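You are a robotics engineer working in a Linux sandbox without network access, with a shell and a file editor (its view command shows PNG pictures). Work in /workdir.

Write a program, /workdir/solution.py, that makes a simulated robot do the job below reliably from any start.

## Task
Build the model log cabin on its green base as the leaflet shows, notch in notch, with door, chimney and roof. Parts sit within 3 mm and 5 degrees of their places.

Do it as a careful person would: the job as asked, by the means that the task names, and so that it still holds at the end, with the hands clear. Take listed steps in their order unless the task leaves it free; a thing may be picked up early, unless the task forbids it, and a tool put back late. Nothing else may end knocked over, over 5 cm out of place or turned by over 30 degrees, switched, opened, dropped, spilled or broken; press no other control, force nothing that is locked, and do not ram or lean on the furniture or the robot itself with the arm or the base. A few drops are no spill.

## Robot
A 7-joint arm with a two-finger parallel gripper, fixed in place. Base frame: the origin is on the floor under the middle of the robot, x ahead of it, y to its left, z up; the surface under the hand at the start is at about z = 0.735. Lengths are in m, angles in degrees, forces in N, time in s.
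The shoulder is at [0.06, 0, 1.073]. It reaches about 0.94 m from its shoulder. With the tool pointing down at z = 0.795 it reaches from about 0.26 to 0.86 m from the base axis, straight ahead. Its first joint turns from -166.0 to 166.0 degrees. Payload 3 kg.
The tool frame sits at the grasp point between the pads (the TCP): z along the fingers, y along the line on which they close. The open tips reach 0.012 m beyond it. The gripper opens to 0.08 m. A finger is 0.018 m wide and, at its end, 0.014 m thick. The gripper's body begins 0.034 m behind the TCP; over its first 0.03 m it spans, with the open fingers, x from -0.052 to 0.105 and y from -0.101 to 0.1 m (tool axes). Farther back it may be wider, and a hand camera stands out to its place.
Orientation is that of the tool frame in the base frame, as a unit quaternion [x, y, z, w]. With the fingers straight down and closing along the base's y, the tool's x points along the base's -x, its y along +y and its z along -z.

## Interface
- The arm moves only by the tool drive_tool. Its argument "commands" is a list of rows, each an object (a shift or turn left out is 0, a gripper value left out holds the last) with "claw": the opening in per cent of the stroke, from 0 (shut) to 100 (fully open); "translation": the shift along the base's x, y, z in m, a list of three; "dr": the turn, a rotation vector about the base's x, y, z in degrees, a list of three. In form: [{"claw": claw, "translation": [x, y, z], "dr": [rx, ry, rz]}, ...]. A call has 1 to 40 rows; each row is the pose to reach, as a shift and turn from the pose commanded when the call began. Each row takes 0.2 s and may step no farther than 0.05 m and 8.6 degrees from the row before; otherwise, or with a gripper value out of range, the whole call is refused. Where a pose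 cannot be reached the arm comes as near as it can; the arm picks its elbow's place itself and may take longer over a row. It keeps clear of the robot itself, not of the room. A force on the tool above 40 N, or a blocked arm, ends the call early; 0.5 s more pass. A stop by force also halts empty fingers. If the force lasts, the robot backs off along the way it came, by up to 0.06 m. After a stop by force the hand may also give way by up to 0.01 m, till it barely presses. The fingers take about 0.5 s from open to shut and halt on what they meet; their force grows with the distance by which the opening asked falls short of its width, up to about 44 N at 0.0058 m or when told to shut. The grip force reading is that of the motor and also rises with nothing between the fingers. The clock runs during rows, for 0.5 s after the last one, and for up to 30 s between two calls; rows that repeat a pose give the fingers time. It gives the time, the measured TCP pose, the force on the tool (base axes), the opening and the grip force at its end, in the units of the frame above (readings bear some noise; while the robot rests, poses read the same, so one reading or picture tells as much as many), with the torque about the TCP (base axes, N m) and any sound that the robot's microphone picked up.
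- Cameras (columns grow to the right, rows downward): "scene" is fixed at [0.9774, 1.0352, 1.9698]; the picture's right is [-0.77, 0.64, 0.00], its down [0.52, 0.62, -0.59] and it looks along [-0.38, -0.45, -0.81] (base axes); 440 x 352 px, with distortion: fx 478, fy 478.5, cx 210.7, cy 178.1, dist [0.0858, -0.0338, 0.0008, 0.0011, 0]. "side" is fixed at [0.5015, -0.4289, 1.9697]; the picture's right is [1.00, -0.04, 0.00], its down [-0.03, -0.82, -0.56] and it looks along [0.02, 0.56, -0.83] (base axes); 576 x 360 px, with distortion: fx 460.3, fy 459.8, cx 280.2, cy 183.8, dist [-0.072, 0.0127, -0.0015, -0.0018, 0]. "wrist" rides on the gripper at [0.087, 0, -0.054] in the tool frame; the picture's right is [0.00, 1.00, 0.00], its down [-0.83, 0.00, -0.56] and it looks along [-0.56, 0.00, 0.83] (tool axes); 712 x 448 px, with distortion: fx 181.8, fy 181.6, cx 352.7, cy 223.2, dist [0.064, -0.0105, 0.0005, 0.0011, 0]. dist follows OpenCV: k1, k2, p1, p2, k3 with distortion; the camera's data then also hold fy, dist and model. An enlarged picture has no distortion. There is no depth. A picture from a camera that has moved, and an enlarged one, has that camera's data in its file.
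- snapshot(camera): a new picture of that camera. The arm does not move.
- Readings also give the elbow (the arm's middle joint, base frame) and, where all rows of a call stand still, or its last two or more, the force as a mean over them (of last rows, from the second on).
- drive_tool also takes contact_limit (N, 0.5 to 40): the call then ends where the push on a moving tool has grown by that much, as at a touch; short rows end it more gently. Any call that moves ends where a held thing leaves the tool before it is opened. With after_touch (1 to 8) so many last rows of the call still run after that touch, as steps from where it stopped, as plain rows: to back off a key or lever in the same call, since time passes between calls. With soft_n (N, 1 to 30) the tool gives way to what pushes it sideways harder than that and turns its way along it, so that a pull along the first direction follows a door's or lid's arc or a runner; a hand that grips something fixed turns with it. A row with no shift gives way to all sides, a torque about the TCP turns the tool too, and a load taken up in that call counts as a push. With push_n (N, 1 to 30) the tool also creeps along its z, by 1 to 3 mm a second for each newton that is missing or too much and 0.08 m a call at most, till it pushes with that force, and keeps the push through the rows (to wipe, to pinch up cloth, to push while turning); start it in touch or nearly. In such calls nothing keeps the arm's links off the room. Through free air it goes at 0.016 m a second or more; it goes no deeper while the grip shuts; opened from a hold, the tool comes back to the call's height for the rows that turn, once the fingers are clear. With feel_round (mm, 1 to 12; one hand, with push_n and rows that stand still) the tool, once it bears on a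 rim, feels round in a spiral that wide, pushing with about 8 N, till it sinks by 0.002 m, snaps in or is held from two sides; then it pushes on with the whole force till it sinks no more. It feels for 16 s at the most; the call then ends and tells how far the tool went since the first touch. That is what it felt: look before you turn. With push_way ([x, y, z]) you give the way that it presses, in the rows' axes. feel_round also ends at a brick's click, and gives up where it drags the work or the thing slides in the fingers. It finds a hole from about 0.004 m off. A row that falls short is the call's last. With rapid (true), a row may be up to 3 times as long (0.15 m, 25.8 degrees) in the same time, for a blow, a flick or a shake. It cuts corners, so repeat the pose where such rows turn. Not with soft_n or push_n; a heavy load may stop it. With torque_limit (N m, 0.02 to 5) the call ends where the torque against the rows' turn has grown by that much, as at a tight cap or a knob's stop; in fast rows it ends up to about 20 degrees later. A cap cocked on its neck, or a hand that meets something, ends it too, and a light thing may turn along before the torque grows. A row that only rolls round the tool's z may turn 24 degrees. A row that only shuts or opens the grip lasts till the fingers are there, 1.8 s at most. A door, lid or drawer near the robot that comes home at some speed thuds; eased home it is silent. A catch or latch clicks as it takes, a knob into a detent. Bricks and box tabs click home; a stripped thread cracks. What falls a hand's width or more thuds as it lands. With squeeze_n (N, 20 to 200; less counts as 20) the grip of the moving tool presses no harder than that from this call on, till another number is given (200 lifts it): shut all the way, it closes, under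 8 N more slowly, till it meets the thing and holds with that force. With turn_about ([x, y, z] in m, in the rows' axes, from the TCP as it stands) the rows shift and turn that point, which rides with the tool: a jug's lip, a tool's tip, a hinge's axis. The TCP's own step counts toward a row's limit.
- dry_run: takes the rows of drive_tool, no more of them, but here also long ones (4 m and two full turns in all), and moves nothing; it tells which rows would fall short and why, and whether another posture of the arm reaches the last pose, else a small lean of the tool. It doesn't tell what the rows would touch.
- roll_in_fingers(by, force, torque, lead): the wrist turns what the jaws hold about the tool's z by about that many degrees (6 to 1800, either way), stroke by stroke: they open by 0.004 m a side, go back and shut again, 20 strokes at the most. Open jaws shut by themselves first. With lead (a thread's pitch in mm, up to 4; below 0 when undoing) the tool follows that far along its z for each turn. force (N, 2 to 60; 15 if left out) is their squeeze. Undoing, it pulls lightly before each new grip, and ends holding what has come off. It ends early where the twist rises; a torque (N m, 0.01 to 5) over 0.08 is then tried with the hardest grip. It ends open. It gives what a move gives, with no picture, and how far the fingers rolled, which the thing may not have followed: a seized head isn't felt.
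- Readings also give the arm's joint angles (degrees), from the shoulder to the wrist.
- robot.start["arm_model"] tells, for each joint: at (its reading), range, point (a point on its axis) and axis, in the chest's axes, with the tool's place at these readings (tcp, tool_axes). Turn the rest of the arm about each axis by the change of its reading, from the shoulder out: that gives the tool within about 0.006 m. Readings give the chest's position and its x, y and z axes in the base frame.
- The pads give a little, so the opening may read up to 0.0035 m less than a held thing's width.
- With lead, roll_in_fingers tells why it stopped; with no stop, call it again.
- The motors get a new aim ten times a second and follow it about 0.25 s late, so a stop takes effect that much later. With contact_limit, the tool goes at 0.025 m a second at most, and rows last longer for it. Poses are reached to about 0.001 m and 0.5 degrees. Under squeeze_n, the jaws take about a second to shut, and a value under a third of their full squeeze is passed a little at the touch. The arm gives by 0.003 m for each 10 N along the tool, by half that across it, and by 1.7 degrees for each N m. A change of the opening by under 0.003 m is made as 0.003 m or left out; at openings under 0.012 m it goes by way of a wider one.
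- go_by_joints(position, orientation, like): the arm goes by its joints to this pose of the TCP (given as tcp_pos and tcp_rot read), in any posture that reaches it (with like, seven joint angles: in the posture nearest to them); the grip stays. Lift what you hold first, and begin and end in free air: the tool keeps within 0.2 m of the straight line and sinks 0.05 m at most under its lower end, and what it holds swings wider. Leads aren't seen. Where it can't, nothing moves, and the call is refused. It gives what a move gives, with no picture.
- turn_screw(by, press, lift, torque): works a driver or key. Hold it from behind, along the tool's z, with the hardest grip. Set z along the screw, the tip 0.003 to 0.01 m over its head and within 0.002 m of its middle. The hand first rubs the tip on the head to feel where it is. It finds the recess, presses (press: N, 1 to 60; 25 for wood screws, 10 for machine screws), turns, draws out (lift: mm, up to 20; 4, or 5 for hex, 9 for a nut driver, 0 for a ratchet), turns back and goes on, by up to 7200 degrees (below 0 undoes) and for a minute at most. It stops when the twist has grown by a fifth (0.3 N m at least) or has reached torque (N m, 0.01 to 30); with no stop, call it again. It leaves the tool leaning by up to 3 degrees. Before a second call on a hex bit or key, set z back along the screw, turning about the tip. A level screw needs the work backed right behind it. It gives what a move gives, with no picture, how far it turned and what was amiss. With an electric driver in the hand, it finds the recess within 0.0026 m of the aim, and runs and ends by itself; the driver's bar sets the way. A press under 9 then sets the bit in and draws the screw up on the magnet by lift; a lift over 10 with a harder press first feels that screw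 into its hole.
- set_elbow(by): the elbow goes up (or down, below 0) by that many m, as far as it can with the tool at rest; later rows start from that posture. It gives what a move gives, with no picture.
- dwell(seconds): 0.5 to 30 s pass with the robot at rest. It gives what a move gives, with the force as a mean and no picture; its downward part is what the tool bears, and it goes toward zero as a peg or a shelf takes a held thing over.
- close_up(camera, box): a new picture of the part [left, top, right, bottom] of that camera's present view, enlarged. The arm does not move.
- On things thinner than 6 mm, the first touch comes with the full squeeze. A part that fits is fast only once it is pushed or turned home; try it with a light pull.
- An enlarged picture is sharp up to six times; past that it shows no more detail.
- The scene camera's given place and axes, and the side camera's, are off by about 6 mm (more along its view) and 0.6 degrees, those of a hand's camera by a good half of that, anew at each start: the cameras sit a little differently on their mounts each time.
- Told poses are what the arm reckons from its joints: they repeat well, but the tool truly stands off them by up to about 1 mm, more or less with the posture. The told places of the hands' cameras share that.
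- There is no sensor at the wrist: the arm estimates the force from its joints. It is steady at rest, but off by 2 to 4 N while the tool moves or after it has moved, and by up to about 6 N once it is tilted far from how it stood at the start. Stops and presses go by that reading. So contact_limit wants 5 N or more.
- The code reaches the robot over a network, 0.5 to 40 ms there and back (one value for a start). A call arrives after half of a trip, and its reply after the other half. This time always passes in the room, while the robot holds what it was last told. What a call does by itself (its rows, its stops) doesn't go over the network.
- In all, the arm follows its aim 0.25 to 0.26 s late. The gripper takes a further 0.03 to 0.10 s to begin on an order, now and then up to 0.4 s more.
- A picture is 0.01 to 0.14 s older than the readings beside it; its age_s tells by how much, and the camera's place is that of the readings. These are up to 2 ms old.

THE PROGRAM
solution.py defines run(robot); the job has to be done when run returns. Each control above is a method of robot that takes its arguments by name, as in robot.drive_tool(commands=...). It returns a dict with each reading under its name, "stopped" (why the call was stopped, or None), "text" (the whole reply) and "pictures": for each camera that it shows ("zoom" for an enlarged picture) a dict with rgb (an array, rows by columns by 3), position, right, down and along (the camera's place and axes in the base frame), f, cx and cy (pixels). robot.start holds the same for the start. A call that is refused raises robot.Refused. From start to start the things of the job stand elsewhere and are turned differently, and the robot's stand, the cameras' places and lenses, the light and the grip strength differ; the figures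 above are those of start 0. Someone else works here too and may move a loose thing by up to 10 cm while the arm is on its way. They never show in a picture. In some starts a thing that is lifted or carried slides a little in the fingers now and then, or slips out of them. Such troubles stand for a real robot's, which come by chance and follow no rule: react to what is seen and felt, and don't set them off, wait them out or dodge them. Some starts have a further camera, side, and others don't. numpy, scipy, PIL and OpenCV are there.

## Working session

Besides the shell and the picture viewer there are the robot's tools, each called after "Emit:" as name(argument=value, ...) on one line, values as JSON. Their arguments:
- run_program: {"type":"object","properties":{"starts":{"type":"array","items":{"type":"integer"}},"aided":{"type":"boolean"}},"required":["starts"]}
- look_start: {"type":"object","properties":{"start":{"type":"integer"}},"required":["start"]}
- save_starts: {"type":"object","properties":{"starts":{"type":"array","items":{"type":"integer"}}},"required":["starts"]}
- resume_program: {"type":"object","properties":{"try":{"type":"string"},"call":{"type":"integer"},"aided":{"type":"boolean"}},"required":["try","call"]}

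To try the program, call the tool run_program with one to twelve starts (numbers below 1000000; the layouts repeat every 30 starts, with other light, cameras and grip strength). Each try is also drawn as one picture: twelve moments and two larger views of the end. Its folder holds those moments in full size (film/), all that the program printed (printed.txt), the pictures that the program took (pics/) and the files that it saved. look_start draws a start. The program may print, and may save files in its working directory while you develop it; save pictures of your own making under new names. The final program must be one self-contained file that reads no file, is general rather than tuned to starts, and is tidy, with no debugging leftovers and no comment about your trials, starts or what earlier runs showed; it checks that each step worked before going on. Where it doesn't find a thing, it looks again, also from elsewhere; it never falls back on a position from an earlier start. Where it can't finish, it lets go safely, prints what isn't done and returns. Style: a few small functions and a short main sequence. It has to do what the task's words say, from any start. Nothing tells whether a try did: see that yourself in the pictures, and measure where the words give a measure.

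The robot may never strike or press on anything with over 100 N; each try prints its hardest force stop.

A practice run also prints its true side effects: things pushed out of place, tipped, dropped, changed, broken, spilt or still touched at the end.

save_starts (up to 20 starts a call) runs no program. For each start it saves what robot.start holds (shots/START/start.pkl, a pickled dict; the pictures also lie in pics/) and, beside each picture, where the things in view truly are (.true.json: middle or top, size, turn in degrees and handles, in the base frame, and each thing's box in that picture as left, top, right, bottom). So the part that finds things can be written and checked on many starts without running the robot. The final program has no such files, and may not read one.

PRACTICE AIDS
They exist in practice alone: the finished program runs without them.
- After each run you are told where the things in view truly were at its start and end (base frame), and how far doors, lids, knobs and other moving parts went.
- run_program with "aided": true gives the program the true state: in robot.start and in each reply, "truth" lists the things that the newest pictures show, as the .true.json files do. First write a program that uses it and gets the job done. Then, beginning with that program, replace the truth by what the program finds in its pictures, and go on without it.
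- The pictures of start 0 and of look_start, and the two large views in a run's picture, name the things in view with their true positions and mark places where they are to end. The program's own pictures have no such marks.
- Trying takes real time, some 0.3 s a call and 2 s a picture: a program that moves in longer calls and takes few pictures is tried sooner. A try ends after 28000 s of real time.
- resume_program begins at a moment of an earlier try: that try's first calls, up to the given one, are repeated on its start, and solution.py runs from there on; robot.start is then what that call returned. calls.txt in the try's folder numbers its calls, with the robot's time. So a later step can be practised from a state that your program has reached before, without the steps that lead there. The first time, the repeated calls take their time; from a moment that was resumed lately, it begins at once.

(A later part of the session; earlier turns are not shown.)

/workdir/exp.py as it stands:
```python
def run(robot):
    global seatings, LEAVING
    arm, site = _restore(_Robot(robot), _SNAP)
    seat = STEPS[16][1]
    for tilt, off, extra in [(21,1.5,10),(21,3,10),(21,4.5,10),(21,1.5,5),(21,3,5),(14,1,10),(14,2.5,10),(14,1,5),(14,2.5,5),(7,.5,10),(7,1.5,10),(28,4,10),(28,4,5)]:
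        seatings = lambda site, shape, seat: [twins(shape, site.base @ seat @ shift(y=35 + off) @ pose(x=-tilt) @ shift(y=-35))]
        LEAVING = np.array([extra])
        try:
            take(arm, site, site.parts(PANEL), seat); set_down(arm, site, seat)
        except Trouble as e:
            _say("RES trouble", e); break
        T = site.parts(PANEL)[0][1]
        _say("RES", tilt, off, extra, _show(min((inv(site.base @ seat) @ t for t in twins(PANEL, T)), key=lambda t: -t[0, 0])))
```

```bash
cd /workdir && cat src/f_plan.py
```

```text
# ---------------------------------------------------------------- Planning

# By how many mm the fingers may open wider than a part, the best first.
TAKING, LEAVING = np.array([16, 10, 7]), np.array([20, 10, 5])


def clear(movers, things, floor, margin=1.5 * MM):
    """Whether the moving shapes keep a margin to the things and the table."""
    return (all(apply(T, shape.corners)[:, 2].min() > floor + margin for shape, T in movers)
            and not any(touches(*mover, *thing, margin) for mover in movers for thing in things))


def hand_at(T, gap):
    return [(fingers(round(gap)), T), (PALM, T), (CAMERA, T)]


def arm_clear(arm, joints, things, floor):
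    """Whether the forearm and the wrist, taken as a row of balls, keep off the tall things and the table."""
    tool, points, _ = arm.forward(joints)
    balls = np.vstack([np.linspace(points[3], points[4], 6), (tool @ shift(z=-200))[:3, 3]])
    return balls[:, 2].min() > floor + 0.09 and all(
        shape.distance(apply(inv(T), balls)).min() > 0.08 for shape, T in things if shape in (EASEL, CHIMNEY, GABLE))


@functools.cache
def grips(shape):
    """Every way to hold a part: the tool's poses in the part's frame, the widths held and how awkward each is."""
    rows = [(at @ pose(y=pitch) @ pose(z=side) @ shift(z=-depth), width, risk + depth / 15)
            for at, width, risk in PINCHES[shape] for pitch in range(0, 360, 15) for side in (0, 180) for depth in (4, 8)]
    return [np.array(column) for column in zip(*rows)]


def strain(arm, T, limit):
    """How awkward tool poses are for the arm; infinite where they lean past the limit or are plainly out of its reach."""
    lean = np.degrees(np.arccos(np.clip(-T[..., 2, 2], -1, 1)))
    twist = abs(arm.bearings(T)[1] - arm.limits[6].mean())
    stretch = norm((T @ shift(z=-207))[..., :3, 3] - arm.shoulder, axis=-1)
    return np.where((lean < limit) & (stretch < arm.span), lean / 40 + (twist / np.pi) ** 4, np.inf)


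def handy(joints, T):
    """Whether the arm has a posture, with the elbow up, from which small moves of the tool need no great turns."""
    if joints is None:
        return False
    elbow, forearm, wrist = abs(np.degrees(joints[[2, 4, 5]]))
    return elbow < 35 and (wrist > 17 or forearm < 25 and T[2, 2] < -0.95)


def opening(arm, site, T, gaps, others, own=(), margin=1.5 * MM):
    """The first of the gaps with which the hand has room to come to a pose and to leave it, or None.
    It keeps well off the mat's edge, since a nudge to the mat topples what stands on it."""
    def room(tool, gap, things=(*own, *others, (APRON, site.mat))):
        return clear(hand_at(tool, gap), things, site.floor, margin)

    joints, hover = arm.solve(T) if room(T, gaps[-1]) else None, T @ shift(z=-HOVER)
    if (not handy(joints, T) or not arm_clear(arm, joints, others, site.floor)
            or not all(handy(arm.solve(away, joints), T) for away in (hover, shift(z=LIFT) @ T))
            or not all(room(shift(z=rise) @ T, gaps[-1], others) for rise in (10, 25, LIFT))):
        return None
    return next((gap for gap in gaps if all(room(T @ shift(z=-back), gap) for back in range(0, HOVER + 1, 10))), None)


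def release_gap(arm, site, goal):
    """The gap with which the part in the hand can be let go at a pose, or None."""
    tool, gaps = goal @ inv(arm.load[1]), arm.width + LEAVING
    return (opening(arm, site, tool, gaps[:2], site.things(), margin=2.5 * MM)
            or opening(arm, site, tool, gaps[1:], site.things(), margin=0))


Plan = collections.namedtuple("Plan", "cost part tool gap grip width")


def choose_grip(arm, site, part, goals):
    """The easiest way to take a part such that it can be set at one of the goals, or None.
    The more setbacks there have been, the more the choice is left to chance."""
    (shape, T), others = part, site.things(part)
    poses, widths, awkward = grips(shape)
    costs = awkward + strain(arm, T @ poses, LEANS[shape]) + strain(arm, np.array(goals)[:, None] @ poses, LEANS[shape])
    costs += np.random.default_rng(site.setbacks).random(len(poses)) * (site.setbacks // 2) / 2
    taking = functools.cache(lambda k: opening(arm, site, T @ poses[k], widths[k] + TAKING, others, [part]))
    for j, k in zip(*np.unravel_index(np.argsort(costs, axis=None)[:np.isfinite(costs).sum()], costs.shape)):
        if taking(k) and opening(arm, site, goals[j] @ poses[k], widths[k] + LEAVING, others, [(shape, goals[j])]):
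            return Plan(costs[j, k], part, T @ poses[k], taking(k), poses[k], widths[k])
    return None


def free_places(site, shape, rest, count=4):
    """Frames on the mat, well away from the cabin, where a part that rests in this way has most room."""
    mat, outline, places = site.mat, apply(resting(shape, rest), shape.point[::10]), []
    others = cKDTree(np.vstack([apply(T, other.point[::4])[:, :2] for other, T in site.things() if other is not MAT]))
    for way in (UPRIGHT, CROSSWISE):
        room = (MAT.high - abs(apply(way, outline)).max(0))[:2] / MM - 15
        for x, y in itertools.product(*(np.linspace(-r, r, int(r / 5) + 1) for r in room)):
            T = mat @ shift(x, y, 9) @ way
            if abs((inv(site.base) @ T)[0, 3]) > 225 * MM:
                places.append((others.query(apply(T, outline)[:, :2])[0].min(), T))
    chosen = []
    for room, T in sorted(places, key=lambda place: -place[0]):
        if room > 15 * MM and len(chosen) < count and not any(near(T, other, 60, 45) for other in chosen):
            chosen.append(T)
    return [T @ pose(z=half_turn) @ resting(shape, rest) for T in chosen for half_turn in (0, 180)[:1 + (rest is not UPRIGHT)]]


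def seatings(site, shape, seat):
    """Lists of poses in which a part may be let go into its seat, the best first. Where the arm cannot lean
    enough, a panel is set on its upper edge and tips on to the slope, and a log is laid in still rolled."""
    T = site.base @ seat
    if shape is PANEL:
        return [twins(shape, T @ shift(y=36 + tilt / 8) @ pose(x=-tilt) @ shift(y=-35)) for tilt in range(0, 29, 7)]
    rolls = np.array([0, 15, 30, 45, 60] if shape in LOGS else [0])
    rises = shape.high[1] * (np.cos(np.radians(60 - rolls)) - 0.5)
    return [[twin for x in {roll, -roll} for twin in twins(shape, T @ pose((0, 0, rise), x=x))]
            for roll, rise in zip(rolls, rises)]


def destinations(arm, site, shape, seat):
    """Lists of poses to bring a part to, the best first: its seat, else a free place on the mat from which
    it can be seated, else any free place."""
    seats = [] if seat is None else seatings(site, shape, seat)
    yield from seats
    for choosy, rest in itertools.product((True, False) if seats else [False], RESTS[shape]):
        places = [place for place in free_places(site, shape, rest)
                  if not choosy or any(choose_grip(arm, site, (shape, place), goals) for goals in seats[:4])]
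        for roll in range(0, 91 if shape in LOGS else 1, 15) if places else ():
            yield [twin for place in places for x in {roll, -roll} for twin in twins(shape, place @ pose(x=x))]


def choose_part(arm, site, parts, seat):
    """The plan for that one of the like parts which is easiest to bring nearer to the seat, or None."""
    for goals in destinations(arm, site, parts[0][0], seat):
        plans = [plan for part in parts if (plan := choose_grip(arm, site, part, goals))]
        if plans:
            return min(plans, key=lambda plan: plan.cost)
    return None


def choose_goal(arm, site, seat):
    """The best pose to which the part in the hand can be brought."""
    shape, held = arm.load
    for goals in destinations(arm, site, shape, seat):
        costs = strain(arm, np.array(goals) @ inv(held), LEANS[shape] + 20)
        for k in np.argsort(costs)[:np.isfinite(costs).sum()]:
            if release_gap(arm, site, goals[k]):
                return goals[k]
    raise Trouble(f"there is no place for the {NAMES[shape]}")


def hemmed_in(site, part, things):
    """Whether these things leave the hand no room straight over a part's middle."""
    poses, widths, awkward = grips(part[0])
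    tools, widths = part[1] @ poses[awkward < 0.6], widths[awkward < 0.6]
    plain = np.flatnonzero(tools[:, 2, 2] < tools[:, 2, 2].min() + 0.001)
    return not any(clear(hand_at(tools[k], widths[k] + 10), things, site.floor) for k in plain)


def crossing(arm, site, a, b, margin):
    """Whether the arm and its load keep clear of everything while the joints go from a to b."""
    def free(joints):
        T = arm.forward(joints)[0]
        movers = hand_at(T, arm.gap) + ([(arm.load[0], T @ arm.load[1])] if arm.load else [])
        return clear(movers, things, site.floor, margin) and arm_clear(arm, joints, things, site.floor)

    things, span = site.things(), norm((arm.forward(a)[0] - arm.forward(b)[0])[:3, 3]) + 0.12 * abs(a - b).max()
    return all(map(free, np.linspace(a, b, int(span / 0.015) + 2)))


def find_route(arm, site, goal):
    """A free way for the hand and its load: straight up, across by the joints and straight down.
    Gives the pose at the top, the joint angles at the stages of the crossing and the margin that it keeps."""
    def climb(T, joints, height):
        while T[2, 3] < height - MM:
            higher = pose((0, 0, min(0.01, height - T[2, 3]))) @ T
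            if (solved := arm.solve(higher, joints)) is None:
                break
            T, joints = higher, solved
        return T, joints

    def inland(T, height, by):
        outward = (T[:3, 3] - arm.shoulder) * [1, 1, 0]
        return pose(unit(outward) * max(-by, 0.32 - norm(outward)) + (0, 0, max(0, height - T[2, 3]))) @ T

    def stages(a, b):
        span = max(norm((arm.forward(a)[0] - arm.forward(b)[0])[:3, 3]), 0.25 * abs(a - b)[:6].max())
        return np.linspace(a, b, int(span / 0.25) + 2)[1:]

    last = arm.solve(goal)
    detours = sorted(itertools.product((0, 0.02, 0.04, 0.07, 0.11, 0.16, 0.24, 0.33), (0, 0.06, 0.15)), key=sum)
    for margin, (rise, back) in itertools.product((10 * MM, 3 * MM), detours):
        height = min(max(arm.T[2, 3], goal[2, 3]), site.floor + 0.2) + rise
        up, first = climb(arm.T, arm.joints, height)
        between = [arm.solve(inland(T, height, back)) for T in (arm.T, goal) if back]
        if last is not None and all(joints is not None for joints in between):
            legs = list(itertools.pairwise([first, *between, climb(goal, last, height)[1]]))
            if all(crossing(arm, site, *leg, margin) for leg in legs):
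                return up, np.vstack([stages(*leg) for leg in legs]), margin
    raise Trouble("there is no free way")


def follow(arm, site, up, stages, margin):
    """Follows a route. The arm picks its own posture, so each stage is checked from where the joints truly are.
    Gives whether it got through."""
    if not near(arm.T, up, 3, 1):
        arm.move(up)
    for joints in stages:
        if not crossing(arm, site, arm.joints, joints, 0.6 * margin):
            return False
        if not (arm.load and arm.glide(joints)):
            arm.swing(joints)
    return True


def travel(arm, site, goal):
    """Takes the hand to a pose by a free way."""
    if not near(arm.T, goal, 20, 8) and not any(follow(arm, site, *find_route(arm, site, goal)) for _ in range(5)):
        raise Trouble("the arm does not keep to its way")
    if not near(arm.T, goal, 3, 1):
        arm.move(goal)


def overlook(arm, site, point, height, yaw):
    """Brings the hand about that high over a point, with the camera looking toward the yaw."""
    outward = unit((point - arm.shoulder) * [1, 1, 0])
    for aside, back, rise in itertools.product((0, 60, -60), (0, 0.06, -0.06, 0.12, 0.18, 0.25), (0, 0.08, 0.16)):
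        T = pose(point - back * outward + (0, 0, height + rise), y=180, z=yaw + aside)
        if arm.solve(T) is not None and clear(hand_at(T, arm.gap), site.things(), site.floor, 20 * MM):
            return travel(arm, site, T)
    raise Trouble("a place cannot be looked at")
```

```bash
cd /workdir && cat src/g_job.py src/z_debug.py
```

```text
# ---------------------------------------------------------------- Finding the things

def yaw_of(T):
    return np.degrees(np.arctan2(T[1, 0], T[0, 0]))


def patch(middle, half, top=27):
    """The corners of the space over a patch of the table, given by its frame and its sizes in mm."""
    return apply(middle, block((-half[0], half[0]), (-half[1], half[1]), (0, top)))


def base_candidates(arm, view, ground, half):
    found = search(view, ground, half, [(BASE, [pose(z=yaw) for yaw in range(0, 360, 3)], 3)])
    return [T for _, _, T in found]


def find_base(arm):
    """Finds the base in the scene camera, or else in a sweep of the hand, and checks it from above."""
    level = pose((0, 0, SURFACE - TABLE * MM))
    arm.move(pose((0, 0, max(0, level[2, 3] + HIGH - arm.T[2, 3]))) @ arm.T)
    height, width = arm.robot.start["pictures"]["scene"]["rgb"].shape[:2]
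    scene = View(arm.robot.close_up(camera="scene", box=[0, 0, width - 1, height - 1])["pictures"]["zoom"])
    places = [T @ shift(y=-90) @ CROSSWISE for T in base_candidates(arm, scene, level @ shift(x=400), (0.5, 0.8))]
    for place in places + [level @ pose(z=heading) @ shift(x=450) for heading in (45, 0, -45, 90, -90)]:
        with contextlib.suppress(Trouble):
            overlook(arm, Site(level), place[:3, 3], HIGH, yaw_of(place))
            view = arm.look(patch(place @ shift(x=90, z=TABLE), (250, 300)))
            guesses = base_candidates(arm, view, place @ shift(x=90), (0.22, 0.25))
            score, base = match(BASE, guesses or [place], view, (), [6], (0.05, 0.05, 0.02, 1e-4, 1e-4, 0.5))
            if score > 0.3:
                return base
    raise Trouble("the base is not in sight")


def survey_views(arm, site, y=-90, turned=90):
    """Views of the whole table in patches, each with its frame and its half sizes."""
    views = []
    for x, wide in ((-340, 280), (350, 280), (0, 170)):
        overlook(arm, site, (site.table @ shift(x, y, -TABLE))[:3, 3], HIGH, yaw_of(site.table) + turned)
        for row, half in ((-110, (wide, 145)), (120, (280, 150))):
            middle = site.table @ shift(x, row)
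            views.append((arm.look(patch(middle, np.add(half, 25), 90 if x or row < 0 else 290)), middle, half))
    return views


def find_fixtures(site, views):
    """Finds the mat and the leaflet."""
    def best(shape, guesses, doubt, least, name):
        fits = [fit(shape, T, views, doubt * MM, [(BASE, site.base)], LEVEL) for T in guesses]
        score, T = max([(0, None), *[(likeness(shape, T, views), T) for T in fits]], key=lambda found: found[0])
        log("fixture", shape, score, site.base if T is None else T)
        if score < least:
            raise Trouble(f"the {name} is not in sight")
        return T

    around = [(0, 0)] if site.fixtures else itertools.product(range(-90, 91, 45), range(-100, 101, 25))
    mat = best(MAT, [site.table @ shift(12 + x, y - 49) for x, y in around], 14, 0.1, "mat")
    poses = [pose(z=yaw) for yaw in np.arange(-24, 25, 1.5)]
    found = search(views[-1], mat @ shift(-12, 219), (0.25, 0.12), [(LEAFLET, poses, 8)])
    site.fixtures = [(MAT, mat), (EASEL, best(LEAFLET, [T for _, _, T in found], 6, 0.3, "leaflet"))]


def feel_base(arm, site):
    """Touches the base with the fingertips. Gives how much higher it is than it looked."""
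    touch = site.base @ shift(z=12) @ pose(y=180, z=90)
    arm.open(0)
    travel(arm, site, shift(z=30) @ touch)
    felt = arm.reach(shift(z=-25) @ touch, stride=0.002, contact_limit=6)
    rise = pose((0, 0, (arm.T - touch)[2, 3]))
    arm.move(shift(z=HOVER) @ arm.T)
    if not felt:
        raise Trouble("the base was not felt")
    return rise


def base_view(arm, site, yaw):
    travel(arm, site, site.base @ shift(13, -30, 170) @ pose(y=180, z=yaw) @ shift(x=-30))
    return arm.look(apply(site.base, BASE.corners))


def gauge(arm, site, views):
    """Calibrates the hand camera and these views of it on the base, by sight and by touch. Gives how the base rose."""
    views = [*views, *[base_view(arm, site, yaw) for yaw in (0, 180, 90)]]
    arm.mount, site.base = calibrate(site.base, views)
    rise = feel_base(arm, site)
    arm.mount, site.base = arm.mount @ inv(views[-1].T) @ rise @ views[-1].T, rise @ site.base
    site.fixtures = [(shape, rise @ T) for shape, T in site.fixtures]
    for view in views:
        view.T = rise @ view.T
    if min(likeness(BASE, site.base, [view]) for view in [*views[-5:], base_view(arm, site, 90)]) < 0.35:
        raise Trouble("the base has not stayed in its place")
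    return rise


def set_up(arm):
    """Finds the base, calibrates the hand camera on it and finds everything else."""
    arm.mount = np.eye(4)
    site = Site(find_base(arm))
    patches = survey_views(arm, site)
    views = [view for view, _, _ in patches]
    find_fixtures(site, views)
    rise = gauge(arm, site, views)
    find_fixtures(site, views)
    for view, middle, half in patches[:-1]:
        site.study(view, rise @ middle, half)
    confirm(arm, site)
    if site.missing():
        survey(arm, site, 1)
    return site


def survey(arm, site, attempt):
    """Searches the whole table anew, at each attempt from elsewhere, and the cabin too if parts are still missing."""
    patches = survey_views(arm, site, *[(-90, 90), (-40, 0), (-40, 180)][attempt % 3])
    site.forget(lambda part: not site.on_base(part))
    for found in patches[:-1]:
        site.study(*found)
    confirm(arm, site)
    for x in (0, -280, 280):
        if site.missing():
            look_around(arm, site, (site.base @ shift(x))[:3, 3], 170, 90 * (attempt % 4))


def look_around(arm, site, point, half=150, turned=0):
    """Looks closely at the table round a point, and replaces what was known of the parts there."""
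    heading = np.degrees(np.arctan2(*(point - arm.shoulder)[1::-1]))
    middle = pose((*point[:2], site.floor), z=yaw_of(site.base))
    overlook(arm, site, (middle @ shift(z=-TABLE))[:3, 3], 0.11 + half * MM, heading + turned)
    view = arm.look(patch(middle, (half + 70, half + 70), 70))
    site.forget(lambda part: np.all(abs(apply(inv(middle) @ part[1], part[0].middle)[:2]) < (half - 10) * MM)
                and likeness(*part, [view], site.fixed) < 0.5)
    site.study(view, middle, (half, half))
    if half > 60:
        site.weed()
        site.rummage(view, middle, (half, half))


def confirm(arm, site):
    """Takes a closer look at the parts that were seen only poorly."""
    visited = []
    for _ in range(8):
        places = [part[1][:3, 3] for score, part in site.sightings if score < 0.52 and site.holds(part)]
        places = [place for place in places if all(norm(place - other) > 0.04 for other in visited)]
        if not places:
            break
        visited.append(places[0])
        site.forget(lambda part: norm(part[1][:3, 3] - places[0]) < 0.02)
        with contextlib.suppress(Trouble):
            look_around(arm, site, places[0], 60)
    site.weed()


# ---------------------------------------------------------------- Building

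def sight(arm, site, part):
    """Measures a loose part from where the hand is. Gives the part."""
    shape, T = part
    view = arm.look(apply(T, shape.corners))
    score, seen = measure(shape, alike(shape, T), view, site.things(part))
    log("sight", shape, score, seen, view)
    site.forget(lambda other: other is part)
    if score < 0.4 or not site.plausible(shape, seen):
        raise Trouble(f"the {NAMES[shape]} is not where it was")
    return site.note(score + 0.3, shape, seen)


def measure_load(arm, view):
    """Measures how the part lies in the fingers."""
    shape, held = arm.load
    score, T = measure(shape, [arm.T @ held], view, ())
    log("load", shape, score, T, view, inv(arm.T) @ T @ inv(held))
    if score < 0.3:
        raise Trouble(f"the {NAMES[shape]} does not show in the fingers")
    arm.load = shape, inv(arm.T) @ T


def measure_cabin(site, view, parts):
    """Measures where the cabin stands, in a view that these parts hide some of. Where it matches poorly,
    it is sought round about. Parts that have left their seats count as not built."""
    shape = cabin(site.built)
    score, base = match(shape, [site.base], view, parts, [2], STEADY)
    if score < 0.33:
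        found = search(view, site.base, (0.12, 0.12), [(shape, [pose(z=yaw) for yaw in range(-30, 31, 2)], 4)])
        score, base = match(shape, [site.base, *[T for _, _, T in found]], view, parts, (2, 6), STEADY)
    log("base", BASE, score, base, view, inv(site.base) @ base)
    if score < 0.25:
        raise Trouble("the cabin does not show where it stood")
    site.base = base
    things = [*site.things(), *parts]
    gone = [step for step, part in zip(site.built, things[3:]) if site.vanished(part, view, things)]
    if gone:
        site.built = tuple(step for step in site.built if step not in gone)
        raise Trouble(f"the {NAMES[STEPS[gone[0]][0]]} has left its seat", base[:3, 3])


def check_neighbours(arm, site, part):
    """Makes sure that the parts round one that is to be taken still lie where they were."""
    others = neighbours(site, part, 0.07)
    if others:
        view = arm.look(np.vstack([apply(T, shape.corners) for shape, T in others]))
        for shape, T in [other for other in others if site.vanished(other, view, site.things())]:
            raise Trouble(f"a {NAMES[shape]} has moved", T[:3, 3])


def take(arm, site, plan, seat):
    """Picks up a part, after a look at it from just above. Leaves it where it turns out not to be grippable."""
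    shape = plan.part[0]
    for _ in range(4):
        arm.open(plan.gap)
        travel(arm, site, plan.tool @ shift(z=-HOVER))
        part = sight(arm, site, plan.part)
        tool = part[1] @ plan.grip
        if near(tool, plan.tool, 8, 5) and opening(arm, site, tool, [plan.gap], site.things(part), [part], MM):
            break
        if not (plan := choose_part(arm, site, [part], seat)):
            site.setbacks += 1
            return
    else:
        raise Trouble(f"the {NAMES[shape]} does not stay put")
    if not site.setbacks:
        check_neighbours(arm, site, part)
    log("take", shape, plan.cost, tool, None, plan.grip)
    arm.move(tool @ shift(z=-35))
    arm.move(tool, contact_limit=8)
    site.forget(lambda other: other is part)
    site.origin = tool
    arm.grip(shape, inv(plan.grip), plan.width)
    arm.move(shift(z=LIFT) @ arm.T, stride=0.014)
    measure_load(arm, arm.look(apply(arm.T @ arm.load[1], shape.corners)))


def line_up(arm, site, seat):
    """Brings the part in the hand just over the best pose for it, by sight of the part and the cabin.
    Gives that pose in the cabin's frame, and the gap with which to let go."""
    shape, gap = arm.load[0], None
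    for _ in range(5):
        if not gap:
            goal = inv(site.base) @ choose_goal(arm, site, seat)
        travel(arm, site, shift(z=25) @ site.base @ goal @ inv(arm.load[1]))
        view = arm.look(np.vstack([apply(arm.T @ arm.load[1], shape.corners), apply(site.base, BASE.corners)]))
        measure_load(arm, view)
        if site.on_base((shape, site.base @ goal)):
            measure_cabin(site, view, [(shape, arm.T @ arm.load[1])])
        above, gap = shift(z=25) @ site.base @ goal @ inv(arm.load[1]), release_gap(arm, site, site.base @ goal)
        if gap and near(arm.T, above, 3, 5 if shape in LOGS else 2):
            arm.move(above)
            return goal, gap
    raise Trouble(f"the {NAMES[shape]} does not hold still in the fingers")


def lower(arm, tool):
    """Lowers the part in the hand by feel. Where it catches on the edge of a notch, it is tried a little to either side."""
    def height():
        log("down", arm.load[0], aside, arm.T @ arm.load[1], None, inv(tool) @ arm.T)
        return (arm.T - tool)[2, 3] / MM

    along, aside = (tool @ arm.load[1])[:3, 0] * MM, 0
    if not arm.reach(shift(z=6) @ tool, contact_limit=7):
        arm.reach(shift(z=0.5) @ tool, stride=0.002, contact_limit=6)
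    if 1.5 < height() < 5:
        for _ in range(2):
            arm.reach(shift(z=6) @ tool)
        arm.reach(tool, stride=0.002)
        for step in (0.7, -1.4, 2.1, -2.8, 3.5, -4.2):
            if height() < 1.2:
                break
            up, over = shift(z=3) @ arm.T, pose(along * step) @ arm.T
            arm.drive([up, up, shift(z=3) @ over, shift(z=3) @ over, over])
            aside += step
    if height() > 3:
        raise Trouble(f"the {NAMES[arm.load[0]]} does not go down")


def set_down(arm, site, seat):
    """Lowers the part in the hand into the seat, or else on to the mat, lets it go and looks where it lies."""
    shape, (goal, gap) = arm.load[0], line_up(arm, site, seat)
    lower(arm, site.base @ goal @ inv(arm.load[1]))
    arm.release(gap)
    arm.move(arm.T @ shift(z=-HOVER))
    view = arm.look(np.vstack([apply(site.base @ goal, shape.corners), apply(site.base, BASE.corners)]))
    if site.on_base((shape, site.base @ goal)):
        measure_cabin(site, view, [(shape, site.base @ goal)])
    score, T = measure(shape, alike(shape, site.base @ goal), view, site.fixed)
    log("seated", shape, score, T, view, inv(site.base @ goal) @ T)
    if score < 0.4:
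        raise Trouble(f"the {NAMES[shape]} is not where it was let go")
    site.note(score + 0.3, shape, T)


def put_back(arm, site):
    """Lowers the part in the hand by feel to where it was taken from, and lets it go."""
    travel(arm, site, shift(z=LIFT) @ site.origin)
    arm.reach(site.origin, stride=0.004, contact_limit=6)
    arm.release(arm.width + LEAVING[0])


def recover(arm, site, place):
    """Backs off after a failed step, at every other one puts the part back, and looks at the place or under the hand."""
    arm.reach(arm.T)
    if arm.load:
        arm.reach(shift(z=LIFT if arm.T[2, 3] < site.floor + 0.25 else 0) @ arm.T)
        if site.setbacks % 2 == 0:
            put_back(arm, site)
    if not arm.load:
        point = arm.T[:3, 3] if place is None else place
        if arm.T[2, 3] < site.floor + 0.2:
            arm.open(min(arm.gap + 8, 80))
            arm.reach(arm.T @ shift(z=-HOVER))
        for half in (150, 80)[:1 + (place is not None)]:
            look_around(arm, site, point, half)
        confirm(arm, site)
        if site.missing():
            survey(arm, site, site.setbacks)


def in_the_way(site, shape, seat):
    """The loose parts that lie on the base, or that the hand could no longer get at once this seat is filled."""
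    return [part for part in site.loose if site.on_base(part) and part[0] is not shape
            or hemmed_in(site, part, [*site.fixed, (shape, site.base @ seat)]) and not hemmed_in(site, part, site.fixed)]


def neighbours(site, part, reach):
    """The other loose parts that lie within some reach of a part, the nearest first."""
    outline = cKDTree(apply(part[1], part[0].point))
    gaps = [(outline.query(apply(other[1], other[0].point))[0].min(), other) for other in site.loose if other is not part]
    return [other for gap, other in sorted(gaps, key=lambda found: found[0]) if gap < reach]


def choose_move(arm, site, shape, seat, attempt):
    """The plan to take a part that is in the way, else one for the seat, else one that may hem that in."""
    wanted = site.parts(shape)
    first = in_the_way(site, shape, seat) if attempt < 3 else []
    last = [part for part in neighbours(site, wanted[0], 0.11) if part[0] is not shape] if site.setbacks else []
    for parts in [*[[part] for part in first], wanted, *[[part] for part in last]]:
        if plan := choose_part(arm, site, parts, seat if parts[0][0] is shape else None):
            return plan
    raise Trouble(f"no {NAMES[shape]} can be gripped", wanted[attempt % len(wanted)][1][:3, 3])


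def advance(arm, site, shape, seat, attempt):
    """Makes one move toward filling a seat: clears a part out of the way, or brings one nearer to the seat."""
    if not arm.load:
        if not site.parts(shape) or attempt % 5 == 4:
            survey(arm, site, attempt)
        if not site.parts(shape):
            raise Trouble(f"no {NAMES[shape]} is in sight")
        plan = choose_move(arm, site, shape, seat, attempt)
        take(arm, site, plan, seat if plan.part[0] is shape else None)
    if arm.load:
        set_down(arm, site, seat if arm.load[0] is shape else None)


def work(arm, site, shape, seat, attempt):
    """Makes a move toward filling a seat, and recovers from it if it goes wrong."""
    try:
        advance(arm, site, shape, seat, attempt)
    except Trouble as trouble:
        print(f"Trying again: {trouble}")
        site.setbacks += 1
        with contextlib.suppress(Trouble):
            recover(arm, site, trouble.place)


def build(arm, site):
    """Works at the leaflet's first open step till its part is seen in its seat, and so on to the last."""
    attempts = collections.Counter()
    while site.to_do:
        step = site.to_do[0]
        shape, seat = STEPS[step]
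        if any(site.fills(part, seat) for part in site.parts(shape)):
            site.built, site.setbacks = (*site.built, step), 0
            site.forget(lambda part: site.fills(part, seat))
        elif attempts[step] < 14:
            work(arm, site, shape, seat, attempts[step])
            attempts[step] += 1
        else:
            raise Trouble(f"the {NAMES[shape]} could not be seated, so the steps from there on are left")


def withdraw(arm, site):
    """Puts back what the hand still holds and lifts the hand clear."""
    with contextlib.suppress(Trouble):
        if arm.load:
            put_back(arm, site)
    with contextlib.suppress(Trouble):
        arm.reach(arm.T @ shift(z=-HOVER))


def persist(action, *arguments):
    """Tries an action up to three times."""
    for _ in range(2):
        try:
            return action(*arguments)
        except Trouble as trouble:
            print(f"Trying again: {trouble}")
    return action(*arguments)


def run(robot):
    arm, site = Arm(robot), None
    try:
        site = persist(set_up, arm)
        log("setup", BASE, 0, site.base, None, arm.mount, site)
        build(arm, site)
    except Trouble as trouble:
        print(f"Not done: {trouble}")
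    withdraw(arm, site)


import pickle as _pickle
_S = {"n": 0, "log": [], "calls": 0, "snaps": []}
_np = np.set_printoptions(suppress=True, linewidth=200)
_KEY = {globals()[k]: k for k in "BASE MAT LEAFLET EASEL LONG SHORT RIDGE GABLE PANEL DOOR CHIMNEY".split()}


def _show(T):
    import warnings
    warnings.simplefilter("ignore")
    return np.r_[T[:3, 3] * 1e3, Rotation.from_matrix(T[:3, :3]).as_euler("xyz", degrees=True)].round(1)


def _say(*words):
    with open("log.txt", "a") as f:
        print(f"c{_S['calls']}", *words, file=f)


def log(tag, shape, score, T, view=None, extra=None, site=None):
    if site:
        _S["B"] = site.base
        for sc, part in site.sightings:
            if site.holds(part):
                _say("   ", NAMES[part[0]], round(sc, 2), _show(inv(site.base) @ part[1]))
    B = np.eye(4) if site or "B" not in _S else _S["B"]
    _say(tag, NAMES.get(shape, ""), round(score, 2) if isinstance(score, float) else str(score)[:40], _show(inv(B) @ T),
         "" if extra is None else _show(extra), "" if view is None else f"pic{view.number}")
    if view is not None:
        _S["log"].append((tag, _KEY[shape], T, view.number, view.T))
        _pickle.dump(_S["log"], open("log.pkl", "wb"))


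_init, _print, _work, _run = View.__init__, print, work, run


def print(*a, **k):
    if "file" not in k:
        _say(*a)
    _print(*a, **k)


def _counted(self, *a, **k):
    _init(self, *a, **k)
    self.number = _S["n"]
    _S["n"] += 1


View.__init__ = _counted


def work(arm, site, shape, seat, attempt):
    attempt or _S["snaps"].append(dict(calls=_S["calls"], what='make room', base=site.base, mount=arm.mount, eye=arm.eye, built=len(site.built),
                            lens={k: v for k, v in arm.lens.items() if k != "rgb"}, size=arm.lens["rgb"].shape,
                            start={k: arm.robot.start[k] for k in ("arm_model", "chest position") if k in arm.robot.start},
                            T=arm.T, joints=arm.joints, gap=arm.gap,
                            fixtures=[(_KEY[s], T) for s, T in site.fixtures],
                            loose=[(sc, _KEY[p[0]], p[1]) for sc, p in site.sightings if site.holds(p)]))
    _pickle.dump(_S["snaps"], open("snaps.pkl", "wb"))
    _work(arm, site, shape, seat, attempt)


class _Robot:
    def __init__(self, robot):
        self._r, self.start, self.Refused = robot, robot.start, robot.Refused

    def __getattr__(self, name):
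        def call(**k):
            _S["calls"] += 1
            try:
                reply = getattr(self._r, name)(**k)
            except self.Refused as e:
                _say("  ! refused", name, str(e)[:60], np.round(k.get("like", []), 0).tolist(), np.round(k.get("position", []), 3).tolist())
                raise
            if "joint angles" in reply and name != "close_up":
                with open("moves.txt", "a") as f:
                    _print(f"c{_S['calls']}", name[:5], reply["t"], reply["joint angles"], np.round(k.get("like", []), 0).tolist(),
                           reply["tcp_pos"], reply["contact_force"], reply["finger_gap"], file=f)
            if reply.get("stopped") or "sound" in reply["text"].lower():
                _say("  !", name, str(reply.get("stopped"))[:70], reply.get("contact_force"), reply.get("finger_gap"),
                     [line[:80] for line in reply["text"].splitlines() if "sound" in line.lower()])
            return reply
        return call


def _restore(robot, snap):
    robot.start = dict(robot.start, **snap["start"], pictures={"wrist": dict(snap["lens"], rgb=np.zeros(snap["size"]))})
    arm = Arm(robot)
    arm.eye, arm.mount = snap["eye"], snap["mount"]
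    site = Site(snap["base"])
    site.fixtures, site.built = [(globals()[k], pose((*T[:2, 3], site.floor), z=yaw_of(T))) for k, T in snap["fixtures"]], tuple(range(snap["built"]))
    for sc, k, T in snap["loose"]:
        site.note(sc, globals()[k], T)
    _S["B"], _S["calls"] = site.base, snap["calls"]
    return arm, site


def run(robot):
    _run(_Robot(robot))
```

```bash
cd /workdir && ls runs | tail -30 && cat lg.sh && cat lib.py | head -120 && cat t29.py
```

```text
038_start24
038_start3
038_start4
038_start5
038_start6
038_start8
038_start9
039_start10
039_start17
039_start22
039_start24
039_start3
039_start6
040_start30
040_start37
040_start41
040_start42
040_start43
040_start44
040_start45
040_start46
040_start48
040_start49
040_start50
040_start51
041_start44
042_start44
043_start43
044_start41
045_start43
#!/bin/sh
# lg.sh RUN FROM TO : log lines between calls
awk -v a=$2 -v b=$3 '{n=substr($1,2)+0; if(n>=a&&n<=b) print}' runs/$1/log.txt | sed 's/  */ /g; s/\[ /[/g; s/stopped in row/row/; s/the force on the tool.*was ask[a-z]*//' | cut -c1-${4:-130}
import sys,time,glob,os,pickle,warnings; warnings.simplefilter('ignore')
for f in sorted(glob.glob('/workdir/src/*.py')): exec(compile(open(f).read(),f,'exec'))
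from dv import load; from mont import mont; from truthlib import truth
np.set_printoptions(suppress=True,linewidth=200)
NAME={globals()[k]:k for k in 'BASE MAT APRON LEAFLET EASEL LONG SHORT RIDGE GABLE PANEL DOOR CHIMNEY PALM CAMERA'.split()}
KIND={'long toy log':LONG,'short toy log':SHORT,'toy gable':GABLE,'toy roof panel':PANEL,'toy ridge pole':RIDGE,'toy chimney':CHIMNEY}
def show(T): return np.r_[T[:3,3]*1e3,Rotation.from_matrix(T[:3,:3]).as_euler('xyz',degrees=True)].round(1)
def start(s): return pickle.load(open(f'/workdir/shots/{s%30}/start.pkl','rb'))
def wrist_view(p,s,mount=np.eye(4),gap=80):
    st=start(s); T=pose(st['tcp_pos']); T[:3,:3]=Rotation.from_quat(st['tcp_rot']).as_matrix()
    tool=camera_pose(p)@inv(inv(T)@camera_pose(st['pictures']['wrist']))
    v=View(p,mount,[(fingers(gap),tool),(PALM,tool@shift(z=-2))]); v.rgb=p['rgb']; v.tool=tool; return v
def draw(v,items,s=1,im=None,col=(255,255,0)):
    if im is None: im=cv2.resize(v.rgb[:,:,::-1],None,fx=s,fy=s,interpolation=cv2.INTER_CUBIC)
    for shape,T in items:
        i=v.visible(shape,T,[o for o in items if o[1] is not T])
        for p in v.project(apply(T,shape.point[i]))[0]: cv2.circle(im,tuple(np.round(((p+.5)*s-.5)*8).astype(int)),6,col,-1,cv2.LINE_AA,3)
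    return im
def zooms(run): return [load(f) for f in sorted(glob.glob(f'/workdir/runs/{run}/pics/*zoom.png'),key=lambda p:(len(p),p))]
def truebase(s):
    b=[t for t in truth(s%30) if 'base' in t['name']][0]
    return pose((*b['centre'][:2],.762),z=b['yaw'])@pose((-.0135,0,0))

def getsite(s):
    f=sorted(glob.glob(f'/workdir/runs/*_start{s}/snaps.pkl')); f=[x for x in f if pickle.load(open(x,'rb'))[0]['built']==0]
    if not f: return pickle.load(open(f'/workdir/tmp/site_{s}.pkl','rb'))
    n=pickle.load(open(f[-1],'rb'))[0]; return n['base'],n['fixtures'],[(k,T) for _,k,T in n['loose']]

def truesite(s,sign=1):
    B=truebase(s); S=Site(B); S.fixtures=[(MAT,B@shift(12,-49,TABLE)),(EASEL,B@shift(0,150,TABLE))]
    def drop(sh,T):
        p=apply(T,sh.point); return pose((0,0,np.max(S.ground(p)-p[:,2])))@T
    for t in truth(s%30):
        sh=KIND.get(t['name'])
        if sh is None or sh is CHIMNEY: continue
        roll=(t.get('tilt',0)+90)%180-90 if sh in LOGS else 0
        roll=roll if abs(roll)>8 else 0
        c=[drop(sh,pose((*t['centre'][:2],1),z=t['yaw'])@pose(y=b)@pose(x=a+roll*sign)) for b in np.arange(-8,8.1,.5) for a in (range(-14,15,2) if sh is PANEL else [0])] if t['centre'][2]<.755 or sh is PANEL else [drop(sh,pose((*t['centre'][:2],1),z=t['yaw'],x=roll*sign))]
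        S.note(1,sh,min(c,key=lambda T:apply(T,sh.middle)[2]))
    S.note(1,DOOR,B@shift(-380,52,-18)); return S

def logged(run,n,gap=None):
    """view n of a run with logged camera pose, and its log entries"""
    L=pickle.load(open(f'/workdir/runs/{run}/log.pkl','rb')); p=load(sorted(glob.glob(f'/workdir/runs/{run}/pics/*zoom.png'),key=lambda p:(len(p),p))[n])
    sn=pickle.load(open(f'/workdir/runs/{run}/snaps.pkl','rb'))[0]
    v=View(p,sn['mount']); v.rgb=p['rgb']; v.tool=camera_pose(p)@inv(sn['eye'])
    if gap: v.screens=[(fingers(gap),v.tool),(PALM,v.tool@shift(z=-2))]
    return v,[(tag,globals()[k],T) for tag,k,T,m,VT in L if m==n],sn

def snapsite(run,k=-1):
    sn=pickle.load(open(f'/workdir/runs/{run}/snaps.pkl','rb'))[k]
    S=Site(sn['base']); S.fixtures=[(globals()[n],T) for n,T in sn['fixtures']]; S.built=tuple(range(sn['built']))
    for sc,n,T in sn['loose']: S.note(sc,globals()[n],T)
    return S,sn
def zoomview(run,n,sn,gap=8):
    p=load(sorted(glob.glob(f'/workdir/runs/{run}/pics/*zoom.png'),key=lambda p:(len(p),p))[n])
    v=View(p,sn['mount']); v.rgb=p['rgb']; v.tool=camera_pose(p)@inv(sn['eye']); v.screens=[(fingers(gap),v.tool),(PALM,v.tool@shift(z=-2))]
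    return v
exec(open('lib.py').read())
class R: pass
for s in map(int,sys.argv[1:]):
    S=truesite(s); B=S.base; r=R(); r.start=start(s); arm=Arm(r); out=[]; T0=time.time()
    lean=lambda T: round(np.degrees(np.arccos(-T[2,2])))
    for shape,seat in STEPS:
        for part in in_the_way(S,shape,seat):
            try:
                plan=choose_part(arm,S,[part],None)
                if not plan: raise Trouble('no grip')
                S.forget(lambda p:p is plan.part); arm.load=part[0],inv(plan.grip); arm.width=plan.width
                goal=choose_goal(arm,S,None); S.note(1,part[0],goal); out.append(f'room {len(S.built)} {NAME[part[0]]} {show(inv(B)@part[1])[:2]}') if part[0] is not RIDGE else 0
            except Trouble as e: out.append(f'!!! room {len(S.built)} {e} {show(inv(B)@part[1])}'); pickle.dump((B,[(NAME[a],b) for a,b in S.fixtures],[(NAME[a],b) for a,b in S.loose],S.built),open('tmp/dbg.pkl','wb'))
        if not S.parts(shape): S.built+=(len(S.built),); continue
        for n in range(6):
            t0=time.time()
            plan=choose_part(arm,S,S.parts(shape),seat); e='no grip'
            if not plan:
                bad=S.parts(shape)[0]; out.append(f'!!! {e} {show(inv(B)@bad[1])} r={norm((bad[1][:3,3]-arm.shoulder)[:2]):.3f}'); S.forget(lambda p:p is bad); break
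            S.forget(lambda p:p is plan.part); arm.load=shape,inv(plan.grip); arm.gap=plan.width-.6; arm.width=plan.width
            try: goal=choose_goal(arm,S,seat)
            except Trouble as e: out.append(f'!!! {e}'); break
            direct=norm((goal-B@seat)[:3,3])<.02
            arm.T=shift(z=LIFT)@plan.tool; arm.joints=arm.solve(arm.T)
            try: up,c,_=find_route(arm,S,shift(z=25)@goal@plan.grip); route=''
            except Trouble as e: route='NO ROUTE'
            tilt=norm(turn(goal,min(twins(shape,B@seat),key=lambda T:norm(turn(T,goal)))))
            if not direct or route or plan.width==17.3 or plan.cost>3.5 or tilt>8: out.append(f"{NAME[shape]} {show(inv(B)@plan.part[1])} lean {lean(plan.tool)} {lean(goal@plan.grip)} w{plan.width} c{plan.cost:.1f} t{tilt:.0f} {'' if direct else 'via mat'} {route} {time.time()-t0:.0f}s")
            if direct: break
            S.note(1,shape,S.grounded(shape,goal,type('V',(),{'T':shift(z=9999)@goal})))
        S.built+=(len(S.built),)
    print(f'== {s} {time.time()-T0:.0f}s',*out,sep='\n  ',flush=True)
```

```bash
cd /workdir; cat mkres.py
```

```text
# mkres.py RUN CALLS [exp.py]: solution.py that resumes at the snapshot taken at that call; no CALLS lists them
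import sys,pickle,glob,base64
run=sys.argv[1]; snaps=pickle.load(open(f'runs/{run}/snaps.pkl','rb'))
if len(sys.argv)==2: print([(s['calls'],s['built']) for s in snaps if s['what']=='make room']); sys.exit()
snap=[s for s in snaps if s['calls']<=int(sys.argv[2])][-1]
src=''.join(open(f).read() for f in sorted(glob.glob('src/*.py')))
src+=f'\n\nimport base64\n_SNAP=_pickle.loads(base64.b64decode({base64.b64encode(pickle.dumps(snap))!r}))\n'
src+=open(sys.argv[3]).read() if len(sys.argv)>3 else '''
def run(robot):
    arm, site = _restore(_Robot(robot), _SNAP)
    try:
        build(arm, site)
    except Trouble as e:
        print('Not done', e)
    withdraw(arm, site)
'''
open('solution.py','w').write(src); print(snap['calls'],snap['built'])
```

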